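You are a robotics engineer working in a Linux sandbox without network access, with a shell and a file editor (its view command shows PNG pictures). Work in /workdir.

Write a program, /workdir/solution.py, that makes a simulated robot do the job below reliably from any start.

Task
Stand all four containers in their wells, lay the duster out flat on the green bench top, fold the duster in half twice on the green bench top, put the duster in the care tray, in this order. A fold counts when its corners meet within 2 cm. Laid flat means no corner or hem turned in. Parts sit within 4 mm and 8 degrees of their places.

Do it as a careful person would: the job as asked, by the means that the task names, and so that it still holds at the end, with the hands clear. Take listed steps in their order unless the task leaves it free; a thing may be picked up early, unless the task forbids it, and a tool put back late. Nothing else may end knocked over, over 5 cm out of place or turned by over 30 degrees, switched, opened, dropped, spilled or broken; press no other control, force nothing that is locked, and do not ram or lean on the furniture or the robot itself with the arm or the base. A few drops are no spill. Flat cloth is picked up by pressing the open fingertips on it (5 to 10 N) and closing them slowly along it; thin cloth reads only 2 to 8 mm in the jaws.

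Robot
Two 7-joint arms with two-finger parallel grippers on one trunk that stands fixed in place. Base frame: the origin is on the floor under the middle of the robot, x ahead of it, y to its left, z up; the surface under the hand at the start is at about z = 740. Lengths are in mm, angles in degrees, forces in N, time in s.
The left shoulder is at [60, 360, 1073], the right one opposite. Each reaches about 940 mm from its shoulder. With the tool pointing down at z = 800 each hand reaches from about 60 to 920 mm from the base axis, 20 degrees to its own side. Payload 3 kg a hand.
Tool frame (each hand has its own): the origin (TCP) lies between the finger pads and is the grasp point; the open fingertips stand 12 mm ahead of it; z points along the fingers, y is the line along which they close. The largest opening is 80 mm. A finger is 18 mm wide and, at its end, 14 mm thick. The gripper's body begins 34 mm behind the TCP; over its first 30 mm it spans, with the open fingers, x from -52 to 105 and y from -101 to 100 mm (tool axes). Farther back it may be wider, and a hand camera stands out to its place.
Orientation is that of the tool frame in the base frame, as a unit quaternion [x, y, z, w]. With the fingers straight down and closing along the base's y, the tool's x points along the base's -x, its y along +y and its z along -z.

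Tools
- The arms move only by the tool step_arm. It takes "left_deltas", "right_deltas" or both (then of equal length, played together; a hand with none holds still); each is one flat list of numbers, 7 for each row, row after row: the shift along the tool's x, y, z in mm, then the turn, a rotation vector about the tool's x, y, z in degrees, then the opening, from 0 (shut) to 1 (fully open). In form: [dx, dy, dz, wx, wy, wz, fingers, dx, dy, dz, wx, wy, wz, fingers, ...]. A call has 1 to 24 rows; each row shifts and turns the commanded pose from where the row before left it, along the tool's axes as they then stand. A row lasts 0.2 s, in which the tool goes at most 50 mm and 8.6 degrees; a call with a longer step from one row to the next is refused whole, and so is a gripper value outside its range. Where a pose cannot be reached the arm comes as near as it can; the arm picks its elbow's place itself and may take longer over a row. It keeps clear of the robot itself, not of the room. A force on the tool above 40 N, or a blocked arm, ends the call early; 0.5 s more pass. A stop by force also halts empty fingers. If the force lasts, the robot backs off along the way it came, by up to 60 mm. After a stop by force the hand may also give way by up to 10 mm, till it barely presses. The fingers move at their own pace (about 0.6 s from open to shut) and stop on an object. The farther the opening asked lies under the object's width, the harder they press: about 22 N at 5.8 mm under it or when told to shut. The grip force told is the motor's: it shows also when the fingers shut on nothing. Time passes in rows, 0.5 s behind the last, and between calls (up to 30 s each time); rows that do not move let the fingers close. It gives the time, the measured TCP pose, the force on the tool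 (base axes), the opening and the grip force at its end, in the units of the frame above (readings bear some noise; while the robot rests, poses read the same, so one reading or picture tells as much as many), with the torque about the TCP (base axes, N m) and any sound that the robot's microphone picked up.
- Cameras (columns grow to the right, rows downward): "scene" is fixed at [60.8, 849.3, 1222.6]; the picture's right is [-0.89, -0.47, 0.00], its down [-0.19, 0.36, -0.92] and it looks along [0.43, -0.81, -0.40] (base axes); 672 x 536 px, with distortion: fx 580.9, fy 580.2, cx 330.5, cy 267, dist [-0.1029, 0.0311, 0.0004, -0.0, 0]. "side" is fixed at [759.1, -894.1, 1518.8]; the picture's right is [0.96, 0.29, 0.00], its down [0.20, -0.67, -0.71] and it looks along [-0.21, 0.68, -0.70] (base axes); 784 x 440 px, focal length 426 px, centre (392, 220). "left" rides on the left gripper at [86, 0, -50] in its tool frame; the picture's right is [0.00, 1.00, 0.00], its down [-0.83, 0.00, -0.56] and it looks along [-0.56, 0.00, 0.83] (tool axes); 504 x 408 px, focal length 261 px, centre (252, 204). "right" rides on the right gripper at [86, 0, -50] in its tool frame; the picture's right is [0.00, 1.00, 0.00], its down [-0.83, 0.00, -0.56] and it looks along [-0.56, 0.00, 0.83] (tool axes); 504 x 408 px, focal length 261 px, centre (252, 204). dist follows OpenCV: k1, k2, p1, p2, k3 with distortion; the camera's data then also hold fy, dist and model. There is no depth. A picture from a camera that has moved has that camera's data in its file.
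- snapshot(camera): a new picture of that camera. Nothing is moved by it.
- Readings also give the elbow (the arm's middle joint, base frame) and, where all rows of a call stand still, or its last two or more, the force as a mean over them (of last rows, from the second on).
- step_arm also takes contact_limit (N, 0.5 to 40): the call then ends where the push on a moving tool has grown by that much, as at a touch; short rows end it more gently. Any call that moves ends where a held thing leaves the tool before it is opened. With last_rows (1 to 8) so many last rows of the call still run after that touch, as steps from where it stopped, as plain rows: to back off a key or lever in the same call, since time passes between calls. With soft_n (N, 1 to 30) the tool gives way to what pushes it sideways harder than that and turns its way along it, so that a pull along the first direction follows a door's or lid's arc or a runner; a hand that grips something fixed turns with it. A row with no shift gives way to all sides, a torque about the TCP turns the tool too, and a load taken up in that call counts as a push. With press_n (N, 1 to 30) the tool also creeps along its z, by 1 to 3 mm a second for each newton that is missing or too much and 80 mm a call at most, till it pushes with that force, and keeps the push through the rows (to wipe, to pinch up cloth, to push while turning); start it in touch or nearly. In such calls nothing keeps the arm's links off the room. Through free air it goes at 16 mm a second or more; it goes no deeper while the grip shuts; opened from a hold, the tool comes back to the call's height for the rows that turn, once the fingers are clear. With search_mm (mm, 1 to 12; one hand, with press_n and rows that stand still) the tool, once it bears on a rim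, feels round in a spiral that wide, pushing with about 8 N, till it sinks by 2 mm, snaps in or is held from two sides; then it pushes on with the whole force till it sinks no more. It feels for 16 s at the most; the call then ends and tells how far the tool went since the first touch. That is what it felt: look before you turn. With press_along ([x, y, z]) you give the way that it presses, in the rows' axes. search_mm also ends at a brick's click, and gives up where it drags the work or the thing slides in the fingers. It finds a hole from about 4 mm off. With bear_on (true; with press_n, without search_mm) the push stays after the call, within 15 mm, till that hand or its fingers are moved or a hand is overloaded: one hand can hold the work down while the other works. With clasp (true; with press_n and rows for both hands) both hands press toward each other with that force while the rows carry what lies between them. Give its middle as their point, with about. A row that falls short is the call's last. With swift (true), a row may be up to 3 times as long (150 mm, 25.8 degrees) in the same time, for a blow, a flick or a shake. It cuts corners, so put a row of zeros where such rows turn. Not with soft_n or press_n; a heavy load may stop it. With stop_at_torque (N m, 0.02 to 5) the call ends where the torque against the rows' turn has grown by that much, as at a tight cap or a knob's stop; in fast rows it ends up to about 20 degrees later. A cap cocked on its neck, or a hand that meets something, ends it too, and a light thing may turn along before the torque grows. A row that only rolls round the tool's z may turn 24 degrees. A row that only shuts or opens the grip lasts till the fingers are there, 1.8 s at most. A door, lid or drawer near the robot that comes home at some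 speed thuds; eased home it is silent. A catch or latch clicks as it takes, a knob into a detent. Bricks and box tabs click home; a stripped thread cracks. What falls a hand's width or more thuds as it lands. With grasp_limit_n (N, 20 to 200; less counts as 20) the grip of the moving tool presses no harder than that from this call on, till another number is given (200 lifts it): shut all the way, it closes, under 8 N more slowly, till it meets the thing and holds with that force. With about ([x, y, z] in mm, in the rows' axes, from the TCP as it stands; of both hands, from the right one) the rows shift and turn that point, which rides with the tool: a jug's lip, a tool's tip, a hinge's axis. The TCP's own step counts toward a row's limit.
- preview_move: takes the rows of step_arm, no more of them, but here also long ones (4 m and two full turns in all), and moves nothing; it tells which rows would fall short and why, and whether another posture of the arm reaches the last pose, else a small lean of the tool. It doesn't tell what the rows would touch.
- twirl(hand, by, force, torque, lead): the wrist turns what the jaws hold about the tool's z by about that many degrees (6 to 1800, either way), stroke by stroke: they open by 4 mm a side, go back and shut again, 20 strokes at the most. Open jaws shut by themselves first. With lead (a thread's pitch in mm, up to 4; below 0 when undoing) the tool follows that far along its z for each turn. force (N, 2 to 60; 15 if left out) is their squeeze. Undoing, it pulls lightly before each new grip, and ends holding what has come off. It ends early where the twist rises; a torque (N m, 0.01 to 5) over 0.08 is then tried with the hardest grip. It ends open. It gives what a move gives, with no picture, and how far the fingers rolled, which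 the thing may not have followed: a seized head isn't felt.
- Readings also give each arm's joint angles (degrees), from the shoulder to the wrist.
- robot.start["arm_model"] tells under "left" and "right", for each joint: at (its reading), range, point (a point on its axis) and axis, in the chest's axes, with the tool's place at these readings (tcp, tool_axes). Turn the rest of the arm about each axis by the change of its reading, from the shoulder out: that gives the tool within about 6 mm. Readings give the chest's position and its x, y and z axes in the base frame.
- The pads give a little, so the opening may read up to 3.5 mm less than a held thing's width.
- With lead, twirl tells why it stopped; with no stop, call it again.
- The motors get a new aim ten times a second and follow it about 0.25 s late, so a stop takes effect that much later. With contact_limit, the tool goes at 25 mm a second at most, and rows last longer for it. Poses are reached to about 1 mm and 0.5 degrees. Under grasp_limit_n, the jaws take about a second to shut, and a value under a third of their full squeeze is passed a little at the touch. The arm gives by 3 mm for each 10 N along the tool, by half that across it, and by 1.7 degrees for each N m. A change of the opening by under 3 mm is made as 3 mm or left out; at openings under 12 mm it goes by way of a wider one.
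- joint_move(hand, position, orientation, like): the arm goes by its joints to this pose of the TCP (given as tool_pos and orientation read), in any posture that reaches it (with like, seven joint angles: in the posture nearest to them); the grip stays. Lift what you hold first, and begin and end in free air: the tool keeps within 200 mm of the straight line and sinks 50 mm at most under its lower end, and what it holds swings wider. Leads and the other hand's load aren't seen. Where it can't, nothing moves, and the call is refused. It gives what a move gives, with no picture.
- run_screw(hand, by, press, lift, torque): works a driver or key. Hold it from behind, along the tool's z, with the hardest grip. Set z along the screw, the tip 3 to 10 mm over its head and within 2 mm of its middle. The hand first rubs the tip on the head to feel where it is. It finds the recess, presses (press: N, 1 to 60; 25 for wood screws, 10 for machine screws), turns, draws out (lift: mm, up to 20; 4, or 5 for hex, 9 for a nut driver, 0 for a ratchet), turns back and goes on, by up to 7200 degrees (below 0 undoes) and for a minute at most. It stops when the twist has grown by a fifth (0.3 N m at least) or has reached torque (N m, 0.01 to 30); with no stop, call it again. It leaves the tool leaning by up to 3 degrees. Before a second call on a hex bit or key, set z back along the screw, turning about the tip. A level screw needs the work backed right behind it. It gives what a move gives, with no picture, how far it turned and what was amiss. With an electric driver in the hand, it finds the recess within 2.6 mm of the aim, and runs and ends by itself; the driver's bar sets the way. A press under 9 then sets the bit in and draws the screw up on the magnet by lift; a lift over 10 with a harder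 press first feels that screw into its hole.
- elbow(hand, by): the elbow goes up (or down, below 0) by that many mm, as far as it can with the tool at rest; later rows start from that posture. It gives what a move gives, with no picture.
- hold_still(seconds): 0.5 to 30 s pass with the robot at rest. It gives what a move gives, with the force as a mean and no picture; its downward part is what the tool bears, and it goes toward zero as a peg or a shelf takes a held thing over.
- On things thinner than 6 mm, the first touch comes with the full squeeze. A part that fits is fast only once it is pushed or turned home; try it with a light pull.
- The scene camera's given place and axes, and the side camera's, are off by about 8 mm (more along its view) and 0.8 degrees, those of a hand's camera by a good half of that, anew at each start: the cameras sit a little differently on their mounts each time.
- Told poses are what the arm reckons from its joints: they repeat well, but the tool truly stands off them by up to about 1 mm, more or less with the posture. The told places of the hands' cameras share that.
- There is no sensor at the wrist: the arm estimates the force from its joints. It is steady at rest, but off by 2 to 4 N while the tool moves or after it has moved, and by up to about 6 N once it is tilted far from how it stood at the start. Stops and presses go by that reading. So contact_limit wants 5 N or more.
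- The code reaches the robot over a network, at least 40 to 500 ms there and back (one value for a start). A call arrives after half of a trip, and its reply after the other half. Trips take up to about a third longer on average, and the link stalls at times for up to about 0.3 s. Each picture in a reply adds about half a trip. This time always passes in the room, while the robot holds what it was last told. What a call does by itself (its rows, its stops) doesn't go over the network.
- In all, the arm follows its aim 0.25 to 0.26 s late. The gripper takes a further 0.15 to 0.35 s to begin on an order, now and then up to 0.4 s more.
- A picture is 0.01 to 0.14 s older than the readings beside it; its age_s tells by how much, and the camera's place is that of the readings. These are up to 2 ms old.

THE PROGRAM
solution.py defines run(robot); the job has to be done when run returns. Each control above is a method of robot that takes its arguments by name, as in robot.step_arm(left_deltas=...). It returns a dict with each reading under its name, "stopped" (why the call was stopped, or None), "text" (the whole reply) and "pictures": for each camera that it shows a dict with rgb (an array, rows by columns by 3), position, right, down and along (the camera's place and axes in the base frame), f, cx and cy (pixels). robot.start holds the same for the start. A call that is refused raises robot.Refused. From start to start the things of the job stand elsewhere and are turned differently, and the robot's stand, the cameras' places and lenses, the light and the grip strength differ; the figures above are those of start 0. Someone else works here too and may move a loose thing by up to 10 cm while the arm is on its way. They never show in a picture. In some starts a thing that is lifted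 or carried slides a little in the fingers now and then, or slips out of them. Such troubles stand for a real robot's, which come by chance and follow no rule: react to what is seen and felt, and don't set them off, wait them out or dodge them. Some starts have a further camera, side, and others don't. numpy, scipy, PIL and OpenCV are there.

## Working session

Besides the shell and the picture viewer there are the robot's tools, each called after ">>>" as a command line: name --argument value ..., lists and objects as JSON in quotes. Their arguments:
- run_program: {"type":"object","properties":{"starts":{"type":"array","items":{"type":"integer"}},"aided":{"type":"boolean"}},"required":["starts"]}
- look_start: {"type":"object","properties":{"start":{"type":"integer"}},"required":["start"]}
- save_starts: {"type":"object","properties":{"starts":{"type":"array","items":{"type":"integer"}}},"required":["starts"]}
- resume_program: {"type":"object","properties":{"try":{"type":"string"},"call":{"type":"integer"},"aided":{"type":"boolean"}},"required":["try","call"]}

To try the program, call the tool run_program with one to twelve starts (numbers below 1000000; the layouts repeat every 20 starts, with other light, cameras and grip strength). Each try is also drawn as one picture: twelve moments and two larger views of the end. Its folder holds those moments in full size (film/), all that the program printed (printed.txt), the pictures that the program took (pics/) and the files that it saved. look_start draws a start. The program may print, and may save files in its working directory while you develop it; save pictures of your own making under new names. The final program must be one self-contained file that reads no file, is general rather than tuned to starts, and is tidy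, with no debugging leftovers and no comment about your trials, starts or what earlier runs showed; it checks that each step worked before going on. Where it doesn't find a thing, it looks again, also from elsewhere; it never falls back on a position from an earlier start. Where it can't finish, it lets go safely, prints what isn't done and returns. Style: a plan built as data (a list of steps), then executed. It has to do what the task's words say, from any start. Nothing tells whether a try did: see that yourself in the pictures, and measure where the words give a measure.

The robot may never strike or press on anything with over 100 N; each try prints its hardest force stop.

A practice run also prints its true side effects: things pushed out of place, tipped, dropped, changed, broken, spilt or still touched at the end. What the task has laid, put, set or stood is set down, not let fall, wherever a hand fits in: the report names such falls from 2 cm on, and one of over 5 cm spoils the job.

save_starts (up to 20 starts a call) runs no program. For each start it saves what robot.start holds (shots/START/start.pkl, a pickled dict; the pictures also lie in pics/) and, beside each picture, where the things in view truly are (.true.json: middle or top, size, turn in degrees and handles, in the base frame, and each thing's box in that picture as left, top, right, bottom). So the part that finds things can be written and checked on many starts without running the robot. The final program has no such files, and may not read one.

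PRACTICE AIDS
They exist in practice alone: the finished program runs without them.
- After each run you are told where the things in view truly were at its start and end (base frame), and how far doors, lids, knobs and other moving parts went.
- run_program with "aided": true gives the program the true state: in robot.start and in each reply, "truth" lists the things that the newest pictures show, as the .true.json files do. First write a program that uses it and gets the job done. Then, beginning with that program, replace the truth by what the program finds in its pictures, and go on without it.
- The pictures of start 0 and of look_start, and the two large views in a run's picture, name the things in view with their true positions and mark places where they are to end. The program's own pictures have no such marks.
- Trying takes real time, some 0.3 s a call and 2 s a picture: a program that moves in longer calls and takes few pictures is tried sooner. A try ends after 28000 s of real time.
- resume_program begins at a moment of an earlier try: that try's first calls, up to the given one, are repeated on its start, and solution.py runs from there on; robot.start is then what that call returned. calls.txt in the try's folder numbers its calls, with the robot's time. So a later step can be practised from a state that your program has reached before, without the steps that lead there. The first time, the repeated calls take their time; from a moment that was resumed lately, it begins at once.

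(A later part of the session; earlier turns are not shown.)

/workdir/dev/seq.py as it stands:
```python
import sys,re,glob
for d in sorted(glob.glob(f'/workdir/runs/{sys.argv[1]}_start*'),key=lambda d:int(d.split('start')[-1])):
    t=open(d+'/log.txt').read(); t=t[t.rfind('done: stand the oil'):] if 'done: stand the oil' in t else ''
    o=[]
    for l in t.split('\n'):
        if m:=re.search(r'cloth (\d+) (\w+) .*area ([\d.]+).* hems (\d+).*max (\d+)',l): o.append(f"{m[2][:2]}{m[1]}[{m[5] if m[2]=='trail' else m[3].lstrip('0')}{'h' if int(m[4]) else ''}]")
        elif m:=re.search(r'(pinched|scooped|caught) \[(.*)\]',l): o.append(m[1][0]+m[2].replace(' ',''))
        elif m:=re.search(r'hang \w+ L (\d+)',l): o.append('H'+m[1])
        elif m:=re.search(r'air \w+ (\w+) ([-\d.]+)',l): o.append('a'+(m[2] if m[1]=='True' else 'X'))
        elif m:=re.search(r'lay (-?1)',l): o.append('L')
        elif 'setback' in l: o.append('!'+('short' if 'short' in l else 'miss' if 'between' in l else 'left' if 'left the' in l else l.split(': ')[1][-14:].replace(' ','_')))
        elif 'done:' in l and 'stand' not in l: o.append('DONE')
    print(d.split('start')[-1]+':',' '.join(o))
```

>>> run_program --starts '[92,93,94,95,96,97,98,99,120,126,128,129]' --aided true

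```text
start 92: the program ran to its end; ended at 742 s after 326 calls; force stops 0; side effects: none; picture: runs/108_start92/film.png
truly, at the start (base frame, mm): light oil bottle middle [565.0, 244.0, 790.0], turned -10.0 degrees; metal polish pot middle [367.0, 199.0, 766.0], turned 90.0 degrees; grease tub middle [504.0, 181.0, 770.0], turned -98.0 degrees; wax stick middle [670.0, 98.0, 771.0], turned 121.0 degrees; duster middle [566.0, -59.0, 760.0], its own corners [[560.0, -44.0, 741.0], [535.0, 53.0, 762.0], [498.0, -75.0, 753.0], [533.0, -200.0, 741.0]], 26% lying open; green bench top top [560.0, -85.0, 740.0], turned 90.0 degrees; care tray top [454.0, -400.0, 748.0], turned 90.0 degrees; care tray middle [485.0, -400.0, 754.0], turned -90.0 degrees; light switch rocker middle [834.0, 200.0, 1193.0], turned to 7.0 degrees (shut -7.0, open 7.0)
truly, at the end (base frame, mm): light oil bottle middle [602.0, -315.0, 798.0], turned 49.0 degrees; metal polish pot middle [601.0, -376.0, 774.0], turned 150.0 degrees; grease tub middle [601.0, -438.0, 778.0], turned -37.0 degrees; wax stick middle [601.0, -490.0, 779.0], turned -179.0 degrees; duster middle [448.0, -398.0, 751.0], its own corners [[381.0, -473.0, 753.0], [373.0, -472.0, 751.0], [381.0, -473.0, 750.0], [379.0, -471.0, 749.0]], 27% lying open; green bench top top [560.0, -85.0, 740.0], turned 90.0 degrees; care tray top [454.0, -400.0, 748.0], turned 90.0 degrees; care tray middle [485.0, -400.0, 754.0], turned -90.0 degrees
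truly, parts that move: light switch rocker turns from -7 (shut) to 7 (open) degrees: 7 at the start, 7 to 7 on the way, 7 at the end; door lever turns from 0 (shut) to 40 (open) degrees: -0 at the start, -0 to -0 on the way, -0 at the end
last done: check the wells and take the hands; setbacks 0; end 742s real 1075s cpu 27

start 93: the program ran to its end; ended at 721 s after 347 calls; force stops 0; side effects: none; picture: runs/108_start93/film.png
truly, at the start (base frame, mm): light oil bottle middle [584.0, 91.0, 790.0], turned 173.0 degrees; metal polish pot middle [498.0, 136.0, 766.0], turned 32.0 degrees; grease tub middle [369.0, 260.0, 770.0], turned -91.0 degrees; wax stick middle [636.0, 241.0, 771.0], turned 171.0 degrees; duster middle [538.0, -154.0, 761.0], its own corners [[529.0, -158.0, 741.0], [509.0, -78.0, 741.0], [490.0, -167.0, 811.0], [545.0, -288.0, 741.0]], 23% lying open; green bench top top [560.0, -135.0, 740.0], turned 90.0 degrees; care tray top [454.0, -450.0, 748.0], turned 90.0 degrees; light switch rocker middle [834.0, 150.0, 1193.0], turned to 7.0 degrees (shut -7.0, open 7.0); care tray middle [485.0, -450.0, 754.0], turned -90.0 degrees
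truly, at the end (base frame, mm): light oil bottle middle [600.0, -365.0, 798.0], turned -128.0 degrees; metal polish pot middle [602.0, -426.0, 774.0], turned 122.0 degrees; grease tub middle [602.0, -489.0, 778.0], turned -31.0 degrees; wax stick middle [602.0, -539.0, 779.0], turned -128.0 degrees; duster middle [455.0, -448.0, 753.0], its own corners [[386.0, -519.0, 749.0], [382.0, -521.0, 754.0], [377.0, -522.0, 752.0], [386.0, -519.0, 751.0]], 26% lying open; green bench top top [560.0, -135.0, 740.0], turned 90.0 degrees; care tray top [454.0, -450.0, 748.0], turned 90.0 degrees; care tray middle [485.0, -450.0, 754.0], turned -90.0 degrees
truly, parts that move: light switch rocker turns from -7 (shut) to 7 (open) degrees: 7 at the start, 7 to 7 on the way, 7 at the end; door lever turns from 0 (shut) to 40 (open) degrees: -0 at the start, -0 to -0 on the way, -0 at the end
last done: check the wells and take the hands; setbacks 0; end 721s real 1027s cpu 30

start 94: the program ran to its end; ended at 700 s after 354 calls; force stops 0; side effects: none; picture: runs/108_start94/film.png
truly, at the start (base frame, mm): light oil bottle middle [804.0, 47.0, 790.0], turned 71.0 degrees; metal polish pot middle [594.0, 345.0, 766.0], turned 75.0 degrees; grease tub middle [692.0, 174.0, 770.0], turned 90.0 degrees; wax stick middle [595.0, 140.0, 771.0], turned -168.0 degrees; duster middle [601.0, -16.0, 761.0], its own corners [[586.0, -29.0, 741.0], [628.0, 96.0, 749.0], [541.0, -13.0, 754.0], [539.0, -132.0, 741.0]], 23% lying open; green bench top top [660.0, -35.0, 740.0], turned 90.0 degrees; care tray top [554.0, -350.0, 748.0], turned 90.0 degrees; care tray middle [585.0, -350.0, 754.0], turned -90.0 degrees; light switch rocker middle [934.0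, 250.0, 1193.0], turned to 7.0 degrees (shut -7.0, open 7.0)
truly, at the end (base frame, mm): light oil bottle middle [699.0, -266.0, 798.0], turned 145.0 degrees; metal polish pot middle [699.0, -328.0, 774.0], turned 135.0 degrees; grease tub middle [698.0, -390.0, 778.0], turned 152.0 degrees; wax stick middle [698.0, -442.0, 779.0], turned -109.0 degrees; duster middle [546.0, -351.0, 752.0], its own corners [[468.0, -418.0, 751.0], [474.0, -422.0, 750.0], [473.0, -422.0, 749.0], [474.0, -420.0, 754.0]], 26% lying open; green bench top top [660.0, -35.0, 740.0], turned 90.0 degrees; care tray top [551.0, -350.0, 748.0], turned 90.0 degrees; care tray middle [582.0, -350.0, 754.0], turned -90.0 degrees
truly, parts that move: light switch rocker turns from -7 (shut) to 7 (open) degrees: 7 at the start, 7 to 7 on the way, 7 at the end; door lever turns from 0 (shut) to 40 (open) degrees: -0 at the start, -0 to -0 on the way, -0 at the end
last done: check the wells and take the hands; setbacks 0; end 700s real 977s cpu 30

start 95: the program ran to its end; ended at 935 s after 443 calls; force stops 1, the hardest at 40 N; side effects: none; picture: runs/108_start95/film.png
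truly, at the start (base frame, mm): light oil bottle middle [528.0, 144.0, 790.0], turned 178.0 degrees; metal polish pot middle [598.0, 282.0, 766.0], turned 82.0 degrees; grease tub middle [357.0, 235.0, 770.0], turned 40.0 degrees; wax stick middle [567.0, 208.0, 771.0], turned 13.0 degrees; duster middle [566.0, -62.0, 760.0], its own corners [[561.0, -51.0, 741.0], [587.0, 54.0, 761.0], [498.0, -9.0, 801.0], [509.0, -170.0, 741.0]], 26% lying open; green bench top top [560.0, -35.0, 740.0], turned 90.0 degrees; care tray top [454.0, -350.0, 748.0], turned 90.0 degrees; light switch rocker middle [834.0, 250.0, 1193.0], turned to 7.0 degrees (shut -7.0, open 7.0); care tray middle [485.0, -350.0, 754.0], turned -90.0 degrees
truly, at the end (base frame, mm): light oil bottle middle [600.0, -265.0, 798.0], turned -122.0 degrees; metal polish pot middle [601.0, -326.0, 774.0], turned 142.0 degrees; grease tub middle [601.0, -389.0, 778.0], turned 100.0 degrees; wax stick middle [601.0, -441.0, 779.0], turned 164.0 degrees; duster middle [452.0, -350.0, 752.0], its own corners [[373.0, -420.0, 752.0], [381.0, -422.0, 751.0], [381.0, -422.0, 749.0], [378.0, -420.0, 754.0]], 27% lying open; green bench top top [560.0, -35.0, 740.0], turned 90.0 degrees; care tray top [454.0, -350.0, 748.0], turned 90.0 degrees; care tray middle [485.0, -350.0, 754.0], turned -90.0 degrees
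truly, parts that move: light switch rocker turns from -7 (shut) to 7 (open) degrees: 7 at the start, 7 to 7 on the way, 7 at the end; door lever turns from 0 (shut) to 40 (open) degrees: -0 at the start, -0 to -0 on the way, -0 at the end
last done: check the wells and take the hands; setbacks 0; end 935s real 1419s cpu 33

start 96: the program ran to its end; ended at 682 s after 299 calls; force stops 0; side effects: none; picture: runs/108_start96/film.png
truly, at the start (base frame, mm): light oil bottle middle [462.0, 205.0, 790.0], turned -113.0 degrees; metal polish pot middle [534.0, 255.0, 766.0], turned -135.0 degrees; grease tub middle [734.0, 345.0, 770.0], turned 132.0 degrees; wax stick middle [644.0, 131.0, 771.0], turned 141.0 degrees; duster middle [663.0, -36.0, 759.0], its own corners [[655.0, -32.0, 741.0], [654.0, 77.0, 755.0], [632.0, 33.0, 789.0], [617.0, -145.0, 741.0]], 26% lying open; green bench top top [610.0, -85.0, 740.0], turned 90.0 degrees; care tray top [504.0, -400.0, 748.0], turned 90.0 degrees; light switch rocker middle [883.0, 200.0, 1193.0], turned to 7.0 degrees (shut -7.0, open 7.0); care tray middle [535.0, -400.0, 754.0], turned -90.0 degrees; door lever middle [922.0, 562.0, 1021.0], turned to -0.0 degrees (shut 0.0, open 40.0)
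truly, at the end (base frame, mm): light oil bottle middle [649.0, -315.0, 798.0], turned -53.0 degrees; metal polish pot middle [648.0, -376.0, 774.0], turned 135.0 degrees; grease tub middle [648.0, -439.0, 778.0], turned 178.0 degrees; wax stick middle [649.0, -489.0, 779.0], turned -158.0 degrees; duster middle [497.0, -404.0, 753.0], its own corners [[435.0, -473.0, 749.0], [426.0, -483.0, 754.0], [422.0, -483.0, 752.0], [431.0, -477.0, 751.0]], 27% lying open; green bench top top [610.0, -85.0, 740.0], turned 90.0 degrees; care tray top [502.0, -400.0, 748.0], turned 90.0 degrees; care tray middle [533.0, -400.0, 754.0], turned -90.0 degrees
truly, parts that move: light switch rocker turns from -7 (shut) to 7 (open) degrees: 7 at the start, 7 to 7 on the way, 7 at the end; door lever turns from 0 (shut) to 40 (open) degrees: -0 at the start, -0 to -0 on the way, -0 at the end
last done: check the wells and take the hands; setbacks 0; end 682s real 991s cpu 26

start 97: the program ran to its end; ended at 667 s after 301 calls; force stops 0; side effects: none; picture: runs/108_start97/film.png
truly, at the start (base frame, mm): light oil bottle middle [515.0, 233.0, 790.0], turned 124.0 degrees; metal polish pot middle [588.0, 290.0, 766.0], turned 101.0 degrees; grease tub middle [404.0, 296.0, 770.0], turned -20.0 degrees; wax stick middle [469.0, 162.0, 771.0], turned -133.0 degrees; duster middle [512.0, -14.0, 760.0], its own corners [[510.0, -19.0, 741.0], [503.0, 103.0, 755.0], [469.0, 46.0, 804.0], [472.0, -126.0, 741.0]], 24% lying open; green bench top top [560.0, -35.0, 740.0], turned 90.0 degrees; care tray top [454.0, -350.0, 748.0], turned 90.0 degrees; light switch rocker middle [834.0, 250.0, 1193.0], turned to 7.0 degrees (shut -7.0, open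 7.0); care tray middle [485.0, -350.0, 754.0], turned -90.0 degrees
truly, at the end (base frame, mm): light oil bottle middle [600.0, -265.0, 798.0], turned -177.0 degrees; metal polish pot middle [602.0, -326.0, 774.0], turned -108.0 degrees; grease tub middle [600.0, -389.0, 778.0], turned 55.0 degrees; wax stick middle [602.0, -439.0, 779.0], turned -88.0 degrees; duster middle [449.0, -352.0, 752.0], its own corners [[374.0, -430.0, 751.0], [379.0, -430.0, 756.0], [388.0, -427.0, 749.0], [383.0, -428.0, 750.0]], 27% lying open; green bench top top [560.0, -35.0, 740.0], turned 90.0 degrees; care tray top [454.0, -350.0, 748.0], turned 90.0 degrees; care tray middle [485.0, -350.0, 754.0], turned -90.0 degrees
truly, parts that move: light switch rocker turns from -7 (shut) to 7 (open) degrees: 7 at the start, 7 to 7 on the way, 7 at the end; door lever turns from 0 (shut) to 40 (open) degrees: -0 at the start, -0 to -0 on the way, -0 at the end
last done: check the wells and take the hands; setbacks 0; end 667s real 895s cpu 24

start 98: the program ran to its end; ended at 849 s after 345 calls; force stops 0; side effects: ca polish on the floor; picture: runs/108_start98/film.png
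truly, at the start (base frame, mm): light oil bottle middle [756.0, 77.0, 790.0], turned -45.0 degrees; metal polish pot middle [642.0, 225.0, 766.0], turned -124.0 degrees; grease tub middle [446.0, 138.0, 770.0], turned -174.0 degrees; wax stick middle [588.0, -13.0, 771.0], turned 153.0 degrees; duster middle [587.0, -112.0, 762.0], its own corners [[590.0, -110.0, 741.0], [526.0, -20.0, 760.0], [516.0, -166.0, 760.0], [624.0, -250.0, 741.0]], 27% lying open; green bench top top [560.0, -185.0, 740.0], turned 90.0 degrees; care tray top [454.0, -500.0, 748.0], turned 90.0 degrees; light switch rocker middle [834.0, 100.0, 1193.0], turned to 7.0 degrees (shut -7.0, open 7.0); care tray middle [485.0, -500.0, 754.0], turned -90.0 degrees; door lever middle [872.0, 461.0, 1021.0], turned to -0.0 degrees (shut 0.0, open 40.0)
truly, at the end (base frame, mm): light oil bottle middle [756.0, 77.0, 790.0], turned -45.0 degrees; metal polish pot middle [543.0, 482.0, 26.0], turned -137.0 degrees; grease tub middle [601.0, -539.0, 778.0], turned -114.0 degrees; wax stick middle [601.0, -590.0, 779.0], turned -147.0 degrees; duster middle [587.0, -112.0, 760.0], its own corners [[590.0, -110.0, 741.0], [522.0, -22.0, 762.0], [517.0, -166.0, 759.0], [624.0, -250.0, 741.0]], 27% lying open; green bench top top [560.0, -185.0, 740.0], turned 90.0 degrees; care tray top [454.0, -500.0, 748.0], turned 90.0 degrees; care tray middle [485.0, -500.0, 754.0], turned -90.0 degrees
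truly, parts that move: light switch rocker turns from -7 (shut) to 7 (open) degrees: 7 at the start, 7 to 7 on the way, 7 at the end; door lever turns from 0 (shut) to 40 (open) degrees: -0 at the start, -0 to -0 on the way, -0 at the end; door turns from 0 (shut) to 100 (open) degrees: 0 at the start, 0 to 0 on the way, 0 at the end
last done: stand the grease tub in its well; setbacks 15; end 849s real 768s cpu 188

start 99: the program ran to its end; ended at 691 s after 316 calls; force stops 0; side effects: none; picture: runs/108_start99/film.png
truly, at the start (base frame, mm): light oil bottle middle [709.0, -13.0, 790.0], turned 64.0 degrees; metal polish pot middle [676.0, 98.0, 766.0], turned -57.0 degrees; grease tub middle [769.0, 57.0, 770.0], turned -94.0 degrees; wax stick middle [807.0, 155.0, 771.0], turned 132.0 degrees; duster middle [646.0, -227.0, 762.0], its own corners [[643.0, -242.0, 741.0], [623.0, -125.0, 743.0], [610.0, -255.0, 793.0], [647.0, -365.0, 741.0]], 24% lying open; green bench top top [660.0, -185.0, 740.0], turned 90.0 degrees; care tray top [554.0, -500.0, 748.0], turned 90.0 degrees; care tray middle [585.0, -500.0, 754.0], turned -90.0 degrees
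truly, at the end (base frame, mm): light oil bottle middle [702.0, -414.0, 798.0], turned 123.0 degrees; metal polish pot middle [702.0, -477.0, 774.0], turned 78.0 degrees; grease tub middle [700.0, -539.0, 778.0], turned 41.0 degrees; wax stick middle [700.0, -591.0, 779.0], turned -169.0 degrees; duster middle [549.0, -503.0, 752.0], its own corners [[480.0, -576.0, 751.0], [482.0, -574.0, 749.0], [478.0, -579.0, 754.0], [472.0, -578.0, 752.0]], 27% lying open; green bench top top [660.0, -185.0, 740.0], turned 90.0 degrees; care tray top [554.0, -500.0, 748.0], turned 90.0 degrees; care tray middle [585.0, -500.0, 754.0], turned -90.0 degrees
truly, parts that move: light switch rocker turns from -7 (shut) to 7 (open) degrees: 7 at the start, 7 to 7 on the way, 7 at the end; door lever turns from 0 (shut) to 40 (open) degrees: -0 at the start, -0 to -0 on the way, -0 at the end
last done: check the wells and take the hands; setbacks 0; end 691s real 913s cpu 24

start 120: the program ran to its end; ended at 737 s after 375 calls; force stops 0; side effects: none; picture: runs/108_start120/film.png
truly, at the start (base frame, mm): light oil bottle middle [456.0, 219.0, 790.0], turned 82.0 degrees; metal polish pot middle [644.0, 215.0, 766.0], turned 172.0 degrees; grease tub middle [714.0, 143.0, 770.0], turned -115.0 degrees; wax stick middle [619.0, 290.0, 771.0], turned -155.0 degrees; duster middle [683.0, -21.0, 762.0], its own corners [[680.0, -34.0, 741.0], [673.0, 83.0, 741.0], [684.0, 33.0, 828.0], [671.0, -164.0, 743.0]], 22% lying open; green bench top top [660.0, -35.0, 740.0], turned 90.0 degrees; care tray top [554.0, -350.0, 748.0], turned 90.0 degrees; care tray middle [585.0, -350.0, 754.0], turned -90.0 degrees; light switch rocker middle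 [934.0, 250.0, 1193.0], turned to 7.0 degrees (shut -7.0, open 7.0)
truly, at the end (base frame, mm): light oil bottle middle [700.0, -264.0, 798.0], turned 142.0 degrees; metal polish pot middle [701.0, -326.0, 774.0], turned -129.0 degrees; grease tub middle [701.0, -388.0, 778.0], turned -41.0 degrees; wax stick middle [702.0, -441.0, 779.0], turned -94.0 degrees; duster middle [552.0, -350.0, 752.0], its own corners [[487.0, -427.0, 749.0], [487.0, -429.0, 751.0], [479.0, -425.0, 751.0], [487.0, -425.0, 754.0]], 26% lying open; green bench top top [660.0, -35.0, 740.0], turned 90.0 degrees; care tray top [554.0, -350.0, 748.0], turned 90.0 degrees; care tray middle [585.0, -350.0, 754.0], turned -90.0 degrees
truly, parts that move: light switch rocker turns from -7 (shut) to 7 (open) degrees: 7 at the start, 7 to 7 on the way, 7 at the end; door lever turns from 0 (shut) to 40 (open) degrees: -0 at the start, -0 to -0 on the way, -0 at the end
last done: check the wells and take the hands; setbacks 0; end 737s real 1079s cpu 30

start 126: the program ran to its end; ended at 1573 s after 729 calls; force stops 9, the hardest at 40 N; side effects: ca cloth is still touched; picture: runs/108_start126/film.png
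truly, at the start (base frame, mm): light oil bottle middle [471.0, 353.0, 790.0], turned -15.0 degrees; metal polish pot middle [719.0, 236.0, 766.0], turned 93.0 degrees; grease tub middle [542.0, 301.0, 770.0], turned 130.0 degrees; wax stick middle [667.0, 89.0, 771.0], turned 21.0 degrees; duster middle [531.0, -43.0, 762.0], its own corners [[536.0, -38.0, 741.0], [556.0, 53.0, 742.0], [479.0, 22.0, 797.0], [476.0, -145.0, 741.0]], 25% lying open; green bench top top [560.0, -35.0, 740.0], turned 90.0 degrees; care tray top [454.0, -350.0, 748.0], turned 90.0 degrees; light switch rocker middle [834.0, 250.0, 1193.0], turned to 7.0 degrees (shut -7.0, open 7.0); care tray middle [485.0, -350.0, 754.0], turned -90.0 degrees
truly, at the end (base frame, mm): light oil bottle middle [600.0, -265.0, 798.0], turned 45.0 degrees; metal polish pot middle [600.0, -326.0, 774.0], turned 123.0 degrees; grease tub middle [601.0, -389.0, 778.0], turned -3.0 degrees; wax stick middle [601.0, -440.0, 779.0], turned 82.0 degrees; duster middle [433.0, 3.0, 742.0], its own corners [[286.0, 73.0, 759.0], [284.0, 69.0, 767.0], [590.0, 76.0, 742.0], [593.0, 75.0, 741.0]], 51% lying open; green bench top top [560.0, -35.0, 740.0], turned 90.0 degrees; care tray top [454.0, -350.0, 748.0], turned 90.0 degrees; care tray middle [485.0, -350.0, 754.0], turned -90.0 degrees
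truly, parts that move: light switch rocker turns from -7 (shut) to 7 (open) degrees: 7 at the start, 7 to 7 on the way, 7 at the end
TIME
last done: fold the duster in half; setbacks 5; end 1573s real 2701s cpu 55

start 128: the program ran to its end; ended at 879 s after 389 calls; force stops 0; side effects: none; picture: runs/108_start128/film.png
truly, at the start (base frame, mm): light oil bottle middle [502.0, 114.0, 790.0], turned -48.0 degrees; metal polish pot middle [508.0, 230.0, 766.0], turned 151.0 degrees; grease tub middle [682.0, 308.0, 770.0], turned -42.0 degrees; wax stick middle [722.0, 165.0, 771.0], turned -157.0 degrees; duster middle [681.0, -52.0, 761.0], its own corners [[685.0, -46.0, 741.0], [701.0, 64.0, 762.0], [615.0, -30.0, 765.0], [614.0, -166.0, 741.0]], 25% lying open; green bench top top [710.0, -35.0, 740.0], turned 90.0 degrees; care tray top [604.0, -350.0, 748.0], turned 90.0 degrees; light switch rocker middle [984.0, 250.0, 1193.0], turned to 7.0 degrees (shut -7.0, open 7.0); care tray middle [635.0, -350.0, 754.0], turned -90.0 degrees
truly, at the end (base frame, mm): light oil bottle middle [749.0, -266.0, 798.0], turned 11.0 degrees; metal polish pot middle [749.0, -328.0, 774.0], turned -60.0 degrees; grease tub middle [749.0, -390.0, 778.0], turned 47.0 degrees; wax stick middle [749.0, -441.0, 779.0], turned -50.0 degrees; duster middle [602.0, -348.0, 754.0], its own corners [[525.0, -420.0, 750.0], [529.0, -420.0, 753.0], [533.0, -419.0, 749.0], [538.0, -421.0, 750.0]], 25% lying open; green bench top top [710.0, -35.0, 740.0], turned 90.0 degrees; care tray top [602.0, -350.0, 748.0], turned 90.0 degrees; care tray middle [633.0, -350.0, 754.0], turned -90.0 degrees
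truly, parts that move: light switch rocker turns from -7 (shut) to 7 (open) degrees: 7 at the start, 7 to 7 on the way, 7 at the end; door lever turns from 0 (shut) to 40 (open) degrees: -0 at the start, -0 to -0 on the way, -0 at the end
last done: check the wells and take the hands; setbacks 0; end 879s real 1256s cpu 33

start 129: the program ran to its end; ended at 711 s after 315 calls; force stops 0; side effects: none; picture: runs/108_start129/film.png
truly, at the start (base frame, mm): light oil bottle middle [607.0, 134.0, 790.0], turned 134.0 degrees; metal polish pot middle [459.0, 112.0, 766.0], turned -66.0 degrees; grease tub middle [557.0, 300.0, 770.0], turned 41.0 degrees; wax stick middle [574.0, 221.0, 771.0], turned 73.0 degrees; duster middle [534.0, -99.0, 764.0], its own corners [[530.0, -96.0, 741.0], [477.0, 2.0, 760.0], [475.0, -70.0, 821.0], [551.0, -222.0, 741.0]], 24% lying open; green bench top top [610.0, -85.0, 740.0], turned 90.0 degrees; care tray top [504.0, -400.0, 748.0], turned 90.0 degrees; care tray middle [535.0, -400.0, 754.0], turned -90.0 degrees; light switch rocker middle [884.0, 200.0, 1193.0], turned to 7.0 degrees (shut -7.0, open 7.0)
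truly, at the end (base frame, mm): light oil bottle middle [651.0, -315.0, 798.0], turned -154.0 degrees; metal polish pot middle [652.0, -376.0, 774.0], turned -6.0 degrees; grease tub middle [651.0, -439.0, 778.0], turned 87.0 degrees; wax stick middle [651.0, -489.0, 779.0], turned -167.0 degrees; duster middle [505.0, -400.0, 753.0], its own corners [[426.0, -472.0, 750.0], [429.0, -472.0, 754.0], [439.0, -472.0, 749.0], [438.0, -472.0, 751.0]], 26% lying open; green bench top top [610.0, -85.0, 740.0], turned 90.0 degrees; care tray top [504.0, -400.0, 748.0], turned 90.0 degrees; care tray middle [535.0, -400.0, 754.0], turned -90.0 degrees
truly, parts that move: light switch rocker turns from -7 (shut) to 7 (open) degrees: 7 at the start, 7 to 7 on the way, 7 at the end; door lever turns from 0 (shut) to 40 (open) degrees: -0 at the start, -0 to -0 on the way, -0 at the end
last done: check the wells and take the hands; setbacks 1; end 711s real 926s cpu 23
```

```bash
cd /workdir; python3 dev/seq.py 108; python3 dev/f4.py 108
```

```text
92: fl1[.26] p2.6 H319 a1.3 H350 H367 a2.0 L fl2[.50h] p2.5,2.9 L fl3[.87h] fl4[.86h] p2.6,2.7 L fl5[.99h] DONE fo6[.99h] p2.6,2.7 se7[.50h] DONE se8[.50h] se9[.50h] s2.7,2.5 fo10[.30] fo11[.29] se12[.26] DONE se13[.26] se14[.26] se15[.26] se16[.26] s4.2 se17[.25] DONE DONE
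93: fl1[.23] p3.2 H339 a2.0 H389 H381 a2.0 L fl2[.62] p2.9 H303 a2.0 H363 H367 a2.0 L fl3[.67h] p2.9,2.9 L fl4[1.00h] DONE fo5[1.00h] p2.9,2.9 se6[.50h] DONE se7[.50h] se8[.51h] s2.6,2.6 fo9[.30] fo10[.31] se11[.26] DONE se12[.26] se13[.26] se14[.26] s4.3 se15[.26] DONE DONE
94: fl1[.23] p5.3 H310 a2.0 H373 H335 aX H337 a2.6 L fl2[.54h] p2.6,3.0 L fl3[.95h] p3.0,3.0 L fl4[.99h] DONE fo5[1.00h] p3.0,3.0 se6[.50h] DONE se7[.51h] se8[.51h] s2.6,2.6 fo9[.31] fo10[.31] se11[.26] DONE se12[.26] se13[.26] se14[.26] s4.6 se15[.25] DONE DONE
95: fl1[.25] p4.6 H285 a2.1 H335 a2.1 H362 H352 aX H354 a2.5 L fl2[.52h] fl3[.53h] fl4[.54h] p3.2 H345 a1.6 H368 H381 a1.8 L fl5[.76h] fl6[.77h] p2.8,2.8 L fl7[.97h] fl8[.97h] p3.0,2.5 L fl9[.99h] DONE fo10[.99h] p2.8,3.0 se11[.50h] DONE se12[.51h] se13[.50h] s2.8,2.5 fo14[.41] fo15[.30] se16[.26] DONE se17[.26] se18[.26] se19[.25] s4.6 se20[.25] DONE DONE
96: fl1[.27] p3.1 H291 a2.0 H365 H352 a2.3 L fl2[.52h] p2.7,2.7 L fl3[.93h] p2.7,2.7 L fl4[.99h] DONE fo5[.99h] p2.7,2.7 se6[.50h] DONE se7[.50h] se8[.50h] s2.3,2.3 fo9[.31] fo10[.29] se11[.26] DONE se12[.26] se13[.26] se14[.26] s5.9 se15[.26] DONE DONE
97: fl1[.23] p3.4 H320 a1.9 H373 H348 a1.9 L fl2[.63h] p2.7,2.7 L fl3[.98h] DONE fo4[.98h] p2.7,2.7 se5[.50h] DONE se6[.50h] se7[.50h] s2.3,2.7 fo8[.34] fo9[.40] se10[.26] DONE se11[.26] se12[.26] se13[.26] s4.9 se14[.26] DONE DONE
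98: 
99: fl1[.23] p4.2 H308 a1.9 H373 H372 a2.3 L fl2[.53h] p3.0,3.0 L fl3[.96h] p2.7,3.0 L fl4[.99h] DONE fo5[.99h] p3.0,3.0 se6[.50h] DONE se7[.50h] se8[.50h] s2.7,2.7 fo9[.37] fo10[.29] se11[.25] DONE se12[.26] se13[.25] se14[.26] s5.3 se15[.26] DONE DONE
120: fl1[.23] p6.6 H239 a2.7 H354 H345 aX H342 a3.1 L fl2[.52h] p3.1,2.6 L fl3[.89h] p2.6,2.6 L fl4[.88h] p2.7,2.7 L fl5[.99h] DONE fo6[.99h] p2.9,2.7 se7[.50h] DONE se8[.51h] se9[.50h] s2.4,2.6 fo10[.30] fo11[.29] se12[.25] DONE se13[.25] se14[.25] se15[.26] se16[.25] s4.4 se17[.25] DONE DONE
126: fl1[.24] p6.2 H197 a2.8 H333 a2.4 H371 H341 a2.2 L fl2[.56h] fl3[.55h] p2.4,2.8 L fl4[.98h] DONE fo5[.98h] p2.8,2.8 se6[.50h] DONE se7[.50h] se8[.50h] !folded_in_half fl9[.50h] p4.8 H292 a2.6 H282 a2.8 H265 a2.0 H283 a3.6 H262 a2.2 H382 H352 aX H382 aX H347 a2.2 L fl10[.51] p2.8 H337 a2.0 H367 H365 a1.8 L fl11[.66h] p2.4,2.8 L !_2_(left_hand) fl12[.86h] !miss fl13[.86h] !miss fl14[.61h] p3.0,2.4 L fl15[.89h] p2.4,2.4 L fl16[.99h] fl17[.98h] p2.8,2.8 L fl18[1.00h] DONE fo19[1.00h] p3.0,2.4 se20[.50h] DONE se21[.51h] se22[.50h] !folded_in_half fl23[.50h] fl24[.51h] p6.0,2.8 L fl25[.47h] p2.8 H406 a1.8 H376 H373 a1.8 L fl26[.75h] p2.8,2.8 L fl27[.99h] DONE fo28[.99h] p2.8,2.8 se29[.50h] DONE se30[.50h] se31[.50h]
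128: fl1[.25] p4.2 H266 a1.4 H364 H362 a2.0 L fl2[.50h] p2.2 H311 a2.0 H373 H376 aX H374 a2.5 L fl3[.56h] p2.5,2.8 L fl4[.97h] p2.8,2.5 L fl5[1.00h] DONE fo6[1.00h] p2.8,2.8 se7[.50h] DONE se8[.50h] se9[.50h] s2.5,2.5 fo10[.29] fo11[.46] se12[.26] DONE se13[.26] se14[.26] se15[.26] s4.2 se16[.25] DONE DONE
129: fl1[.23] p3.4 H337 a1.9 H367 H364 a3.0 L fl2[.58h] p2.7,2.7 L fl3[.98h] p2.7,3.0 L fl4[1.00h] DONE fo5[1.00h] p3.0,3.0 se6[.51h] DONE se7[.51h] se8[.51h] s2.7,2.7 fo9[.26] fo10[.38] se11[.26] DONE se12[.26] se13[.26] se14[.26] s4.6 se15[.26] DONE DONE
108:92 over(bot,top) [19. 19.] dy 1 z [-2  3] depth [11 17] drag [5 5] end x(outer,inner,far0,far1) [-5  6  0 -3] y [-2 -3 -1  0] L [157.7 165.7] spread 11
108:93 over(bot,top) [18. 17.] dy 1 z [0 1] depth [15 17] drag [3 4] end x(outer,inner,far0,far1) [ 4 10  0  0] y [1 1 0 0] L [160.3 163.8] spread 10
108:94 over(bot,top) [16. 16.] dy 1 z [-2  0] depth [12 15] drag [6 7] end x(outer,inner,far0,far1) [-4  1  0 -2] y [-3 -3  0  0] L [159.7 162.4] spread 11
108:95 over(bot,top) [17. 17.] dy 2 z [-4 -2] depth [14 17] drag [8 8] end x(outer,inner,far0,far1) [ 0  4  0 -1] y [-6 -2  0  0] L [159.3 161.5] spread 8
108:96 over(bot,top) [17. 16.] dy 3 z [1 2] depth [15 17] drag [6 6] end x(outer,inner,far0,far1) [ 4  7 -2  0] y [ 0  2 -1  0] L [160.8 161.9] spread 10
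108:97 over(bot,top) [19. 18.] dy 1 z [-7  2] depth [13 15] drag [4 5] end x(outer,inner,far0,far1) [ 4  9 -3  0] y [-2  0  0 -1] L [158.6 163.5] spread 12
108:99 over(bot,top) [16. 12.] dy 2 z [1 2] depth [15 15] drag [7 6] end x(outer,inner,far0,far1) [ 1  6 -1  0] y [-2  1 -1  0] L [157.4 161.9] spread 8
108:120 over(bot,top) [18. 18.] dy 2 z [-4 -1] depth [13 14] drag [5 5] end x(outer,inner,far0,far1) [-3  8  0 -3] y [-9 -6 -1  0] L [154.6 164.1] spread 13
108:128 over(bot,top) [17. 17.] dy 2 z [-3  2] depth [17 17] drag [6 6] end x(outer,inner,far0,far1) [ 2  7  0 -5] y [-1  1  0  0] L [156.9 163.6] spread 12
108:129 over(bot,top) [18. 18.] dy 2 z [-2  2] depth [17 18] drag [6 6] end x(outer,inner,far0,far1) [ 5 10  0 -2] y [-1 -1 -1  0] L [159.  162.3] spread 12
```

```bash
cd /workdir; grep -n -v "sight\|joint_move" runs/108_start98/log.txt | cut -c1-230 | sed -n 1,70p
```

```text
1:   33 #25 survey front 290.2 end 289.3 wall 831.5 tray [ 485.4 -500.4] -0.05 T [485.0, -500.0, 754.0] mounts [1.51, -1.59, 4.49, 0.06, -0.29, 0.05] [-2.79, -1.91, 7.92, 0.02, 0.05, -0.0]
2:   33 #25 == done: survey the bench
7:   42 #28 pick wax stick right [588.1 -14.5 782. ] yaw 30 lean 0 True merit 33
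8:   50 #31   again wax stick mid [588.1 -12.8 771. ] m 0.86 was 0.88 T [588.0, -13.0, 771.0] tilt 0
9:   56 #33   touch False [588.2 -13.5 781.5] [-1.1, -0.7, 1.1]
10:   60 #36   picked w 23.5
11:   64 #38   held seat [-1.   1.  41.8] foot-tcp [ -0.9   1.1 -41.9] mid [ 597.1 -589.4  891. ] T [598.0, -591.0, 891.0] 0 well [ 600.4 -589.2] lift -2.7 share 0.84
12:   66 #40   held seat [-1.   1.  41.8] foot-tcp [ -1.3   1.  -41.7] mid [ 599.9 -588.9  829.5] T [601.0, -590.0, 830.0] 1 well [ 600.1 -588.7] lift -2.1 share 0.91
13:   71 #42   touch True [ 601.5 -589.7  789.7] [-0.3, -0.6, 1.4]
14:   77 #46   in well wax stick True [601.0, -590.0, 779.0] 0 tray [485.0, -500.0, 754.0]
15:   77 #46 == done: stand the wax stick in its well
19:   82 #49 pick grease tub right [445.4 137.4 782. ] yaw 30 lean 0 True merit 33
20:   91 #52   again grease tub mid [445.3 137.8 770. ] m 0.89 was 0.85 T [446.0, 138.0, 770.0] tilt 0
21:   96 #54   touch False [445.9 138.1 781.1] [-0.6, -0.8, 1.3]
22:  101 #57   picked w 29.2
23:  105 #59   held seat [-0.9  0.7 41.2] foot-tcp [ -0.7   0.9 -40.8] mid [ 599.4 -535.6  894.4] T [600.0, -536.0, 894.0] 0 well [ 600.  -537.7] lift -1.1 share 0.96
24:  108 #61   held seat [-0.9  0.7 41.2] foot-tcp [ -0.7   1.  -41.7] mid [ 599.7 -536.8  826.9] T [601.0, -538.0, 827.0] 0 well [ 600.  -537.9] lift -0.5 share 0.92
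25:  112 #63   touch True [ 600.7 -539.2  789.6] [0.2, -1.0, 0.2]
26:  118 #67   in well grease tub True [601.0, -539.0, 778.0] 0 tray [485.0, -500.0, 754.0]
27:  118 #67 == done: stand the grease tub in its well
31:  127 #71 pick polish pot left [643. 225. 778.] yaw -45 lean 0 True merit 20
32:  130 #73   again polish pot mid [642.9 224.5 766.5] m 0.97 was 0.96 T [642.0, 225.0, 766.0] tilt 0
33:  136 #75   touch False [642.5 225.1 777.5] [0.8, 0.8, 0.4]
34:  140 #78   picked w 45.6
35:  147 #81   touch True [461.3  59.6 776.8] [-0.3, 0.9, -0.6]
36:  160 #89   touch True [460.3  59.7 776.6] [-0.5, 0.1, -0.5]
37:  174 #97   touch True [461.3  59.9 776.5] [1.2, 0.1, -0.1]
38:  182 #102 == setback in 'stand the polish pot in its well': the polish pot clings to the fingers
39:  189 #104   touch True [462.2  59.3 776.5] [-0.9, -1.7, 1.0]
55:  250 #130   inspect polish pot mid [1019.9  312.8  746.4] axis [0.91, -0.09, -0.41] m 0.98 T [628.0, 403.0, 993.0] tilt 39
56:  250 #130 == setback in 'stand the polish pot in its well': there is no room to take the polish pot
57:  259 #134 cloth 1 uncover whole 1 area 0.27 L [183.6 162.6] W [156.8 181.1] ang -23.4 stray 20.0 blunt 20.9 hems 0 near [210.3 249.1] T (590,-110,1) (522,-22,22) (517,-166,19) (624,-250,1) sides [113. 144. 137. 144.] max 251 o
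66:  290 #149   inspect polish pot mid [507.5 375.  766.5] axis [-0.0, -0.0, -1.0] m 0.90 T [543.0, 482.0, 26.0] tilt 0
67:  290 #149 == setback in 'stand the polish pot in its well': there is no free place for the polish pot
76:  341 #165   inspect polish pot mid [514.9 375.9 766.5] axis [-0.0, -0.0, -1.0] m 0.90 T [543.0, 482.0, 26.0] tilt 0
77:  341 #165 == setback in 'stand the polish pot in its well': there is no free place for the polish pot
78:  365 #169 cloth 2 uncover whole 1 area 0.27 L [176.5 150. ] W [166.8 198.5] ang -18.9 stray 22.1 blunt 21.1 hems 0 near [213.8 245.9] T (590,-110,1) (522,-22,22) (517,-166,19) (624,-250,1) sides [113. 144. 137. 144.] max 251 o
87:  396 #184   inspect polish pot mid [512.8 373.3 766.5] axis [-0.0, -0.0, -1.0] m 0.90 T [543.0, 482.0, 26.0] tilt 0
88:  396 #184 == setback in 'stand the polish pot in its well': there is no free place for the polish pot
97:  438 #200   inspect polish pot mid [522.9 378.6 766.5] axis [-0.0, -0.0, -1.0] m 0.90 T [543.0, 482.0, 26.0] tilt 0
98:  438 #200 == setback in 'stand the polish pot in its well': there is no free place for the polish pot
99:  456 #204 cloth 3 uncover whole 1 area 0.27 L [177.6 149.8] W [166.3 198.1] ang -18.9 stray 21.4 blunt 21.4 hems 0 near [213.4 245.8] T (590,-110,1) (522,-22,22) (517,-166,19) (624,-250,1) sides [113. 144. 137. 144.] max 251 o
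108:  486 #219   inspect polish pot mid [524.  372.7 766.5] axis [-0.0, -0.0, -1.0] m 0.90 T [543.0, 482.0, 26.0] tilt 0
109:  486 #219 == setback in 'stand the polish pot in its well': there is no free place for the polish pot
118:  536 #235   inspect polish pot mid [512.  370.4 766.5] axis [-0.0, -0.0, -1.0] m 0.90 T [543.0, 482.0, 26.0] tilt 0
119:  536 #235 == setback in 'stand the polish pot in its well': there is no free place for the polish pot
120:  563 #239 cloth 4 uncover whole 1 area 0.27 L [176.3 150.2] W [166.7 197.9] ang -18.9 stray 21.7 blunt 20.8 hems 0 near [213.8 245.8] T (590,-110,1) (522,-22,22) (517,-166,19) (624,-250,1) sides [113. 144. 137. 144.] max 251 
129:  596 #254   inspect polish pot mid [561.8 374.6 766.5] axis [-0.0, -0.0, -1.0] m 0.89 T [543.0, 482.0, 26.0] tilt 0
130:  596 #254 == setback in 'stand the polish pot in its well': there is no free place for the polish pot
139:  644 #270   inspect polish pot mid [520.9 375.8 766.5] axis [-0.0, -0.0, -1.0] m 0.90 T [543.0, 482.0, 26.0] tilt 0
140:  644 #270 == setback in 'stand the polish pot in its well': there is no free place for the polish pot
141:  667 #274 cloth 5 uncover whole 1 area 0.27 L [176.9 149.8] W [166.5 197.9] ang -19.0 stray 21.6 blunt 21.1 hems 0 near [213.3 245.8] T (590,-110,1) (522,-22,22) (517,-166,19) (624,-250,1) sides [113. 144. 137. 144.] max 251 
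150:  697 #289   inspect polish pot mid [510.6 370.9 766.5] axis [-0.0, -0.0, -1.0] m 0.90 T [543.0, 482.0, 26.0] tilt 0
151:  697 #289 == setback in 'stand the polish pot in its well': there is no free place for the polish pot
160:  742 #305   inspect polish pot mid [511.8 371.4 766.5] axis [-0.0, -0.0, -1.0] m 0.90 T [543.0, 482.0, 26.0] tilt 0
161:  742 #305 == setback in 'stand the polish pot in its well': there is no free place for the polish pot
162:  763 #309 cloth 6 uncover whole 1 area 0.27 L [178.1 148.6] W [166.  199.5] ang -18.8 stray 21.7 blunt 22.0 hems 0 near [213.3 245.8] T (590,-110,1) (522,-22,22) (517,-166,19) (624,-250,1) sides [113. 144. 137. 144.] max 251 
171:  794 #324   inspect polish pot mid [510.3 373.2 766.5] axis [-0.0, -0.0, -1.0] m 0.90 T [543.0, 482.0, 26.0] tilt 0
172:  794 #324 == setback in 'stand the polish pot in its well': there is no free place for the polish pot
188:  849 #345 == not done: stand the polish pot in its well; stand the oil bottle in its well; lay the duster flat; fold the duster in half; fold the duster in half again; put the duster in the tray; check the wells and take the 
```

```bash
cd /workdir; grep -n "see_strip\|slide\|STOP\|setback\|SHORT" runs/108_start126/log.txt | cut -c1-260 | sed 's/sides.*//' | sed -n 1,70p
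```

```text
99:  429 #248 slide [540.1  14.9   0. ] -> [490.   30.6  -0. ]
110:  539 #286 cloth 6 see_strip whole 1 area 0.50 L [155.  159.1] W [323.5 312.6] ang 0.3 stray 3.1 blunt 5.5 hems 2 near [78.1 73.9] T (367,185,2) (370,190,1) (370,-123,1) (372,-132,3) 
112:  540 #288 cloth 7 see_strip whole 1 area 0.50 L [155. 159.] W [323.4 312.5] ang 0.3 stray 3.1 blunt 5.6 hems 2 near [77.8 73.6] T (367,185,2) (370,190,1) (370,-123,1) (372,-132,3) 
113:  540 #288 slide [444.   27.3  90.3] -> [431.9   0.    0. ]
115:  562 #296 cloth 8 see_strip whole 1 area 0.50 L [314.  325.3] W [154.  158.7] ang 0.4 stray 3.3 blunt 5.5 hems 2 near [-14.9 -21.7] T (590,77,2) (595,74,1) (281,73,1) (272,72,2) 
116:  562 #296 == setback in 'fold the duster in half again': the duster is not neatly folded in half
163:  951 #492   STOP stopped in row 2 (left hand): the force on the tool passed its limit at 40 N (the readings are from after the  [370.8 169.2 754.5] [ 370.1 -108.   755.9]
164:  951 #492 == setback in 'lay the duster flat': stopped in row 2 (left hand): the force on the tool passed its limit at 40 N (the readings are from after the stop); the commanded pose is now the measured one
168:  973 #501   STOP stopped in row 8 (left hand): the force on the tool passed its limit at 40 N (the readings are from after the  [373.5 170.8 754.1] [ 354.4 -112.7  755.6]
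169:  974 #502   STOP stopped in row 5 (left hand): the force on the tool passed its limit at 40 N (the readings are from after the  [373.7 170.5 754.3] [ 354.3 -112.5  755.2]
170:  976 #503   STOP stopped in row 5 (left hand): the force on the tool passed its limit at 40 N (the readings are from after the  [374.2 170.1 755.7] [ 354.1 -112.4  755.2]
171:  978 #504 == setback in 'lay the duster flat': the duster is not between the fingers
174: 1000 #512   STOP stopped in row 14 (left hand): the force on the tool passed its limit at 40 N (the readings are from after the [373.2 170.2 754.1] [ 353.2 -112.1  756. ]
175: 1005 #513   STOP stopped in row 14 (left hand): the force on the tool passed its limit at 40 N (the readings are from after the [373.5 170.1 754.1] [ 353.5 -111.9  755.9]
176: 1007 #514   STOP stopped in row 8 (left hand): the force on the tool passed its limit at 40 N (the readings are from after the  [374.2 169.5 754.3] [ 354.  -111.6  755.8]
177: 1008 #515 == setback in 'lay the duster flat': the duster is not between the fingers
185: 1073 #539   STOP stopped in row 6 (right hand): the force on the tool passed its limit at 40 N (the readings are from after the [385.5 128.1 754.5] [ 387.2 -155.5  754.2]
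186: 1077 #540   STOP stopped in row 11 (right hand): the force on the tool passed its limit at 40 N (the readings are from after th [385.8 128.5 754.2] [ 386.7 -155.   754.3]
190: 1111 #553 slide [482.6  37.    0. ] -> [490.   30.6 -85. ]
201: 1222 #590 cloth 20 see_strip whole 1 area 0.50 L [158.4 159.1] W [318.  317.1] ang -0.2 stray 2.4 blunt 4.0 hems 2 near [75.2 75. ] T (369,-127,1) (370,189,3) (368,189,5) (368,-123,2) 
203: 1224 #592 cloth 21 see_strip whole 1 area 0.51 L [158.7 159.2] W [318.2 317.1] ang -0.2 stray 2.3 blunt 4.1 hems 2 near [75.  74.8] T (369,-127,1) (370,189,3) (368,189,5) (368,-123,2) 
204: 1224 #592 slide [444.3  31.3  89.8] -> [431.7   0.    0. ]
206: 1247 #600 cloth 22 see_strip whole 1 area 0.50 L [318.7 318.7] W [157.7 158.6] ang 0.9 stray 3.6 blunt 9.3 hems 1 near [-17.2 -18.2] T (276,71,-12) (588,76,3) (588,78,5) (277,71,-7) 
207: 1247 #600 == setback in 'fold the duster in half again': the duster is not neatly folded in half
210: 1258 #605 slide [432.   -0.8   0. ] -> [490.   30.6  74.2]
241: 1530 #714 cloth 29 see_strip whole 1 area 0.50 L [158.3 158.4] W [318.4 315.1] ang -0.4 stray 2.6 blunt 5.1 hems 2 near [75.5 75.6] T (369,-127,2) (372,-129,8) (369,187,2) (370,189,1) 
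243: 1532 #716 cloth 30 see_strip whole 1 area 0.50 L [158.3 158.4] W [318.3 315.1] ang -0.4 stray 2.8 blunt 4.9 hems 2 near [75.3 75.4] T (369,-127,2) (372,-129,8) (369,187,2) (370,189,1) 
244: 1532 #716 slide [444.4  28.   89.6] -> [431.2   0.    0. ]
246: 1553 #724 cloth 31 see_strip whole 1 area 0.50 L [316.8 319.7] W [158.2 157.7] ang 0.2 stray 2.3 blunt 4.3 hems 2 near [-17.4 -18.2] T (275,73,1) (273,71,7) (590,76,2) (593,75,1) 
```

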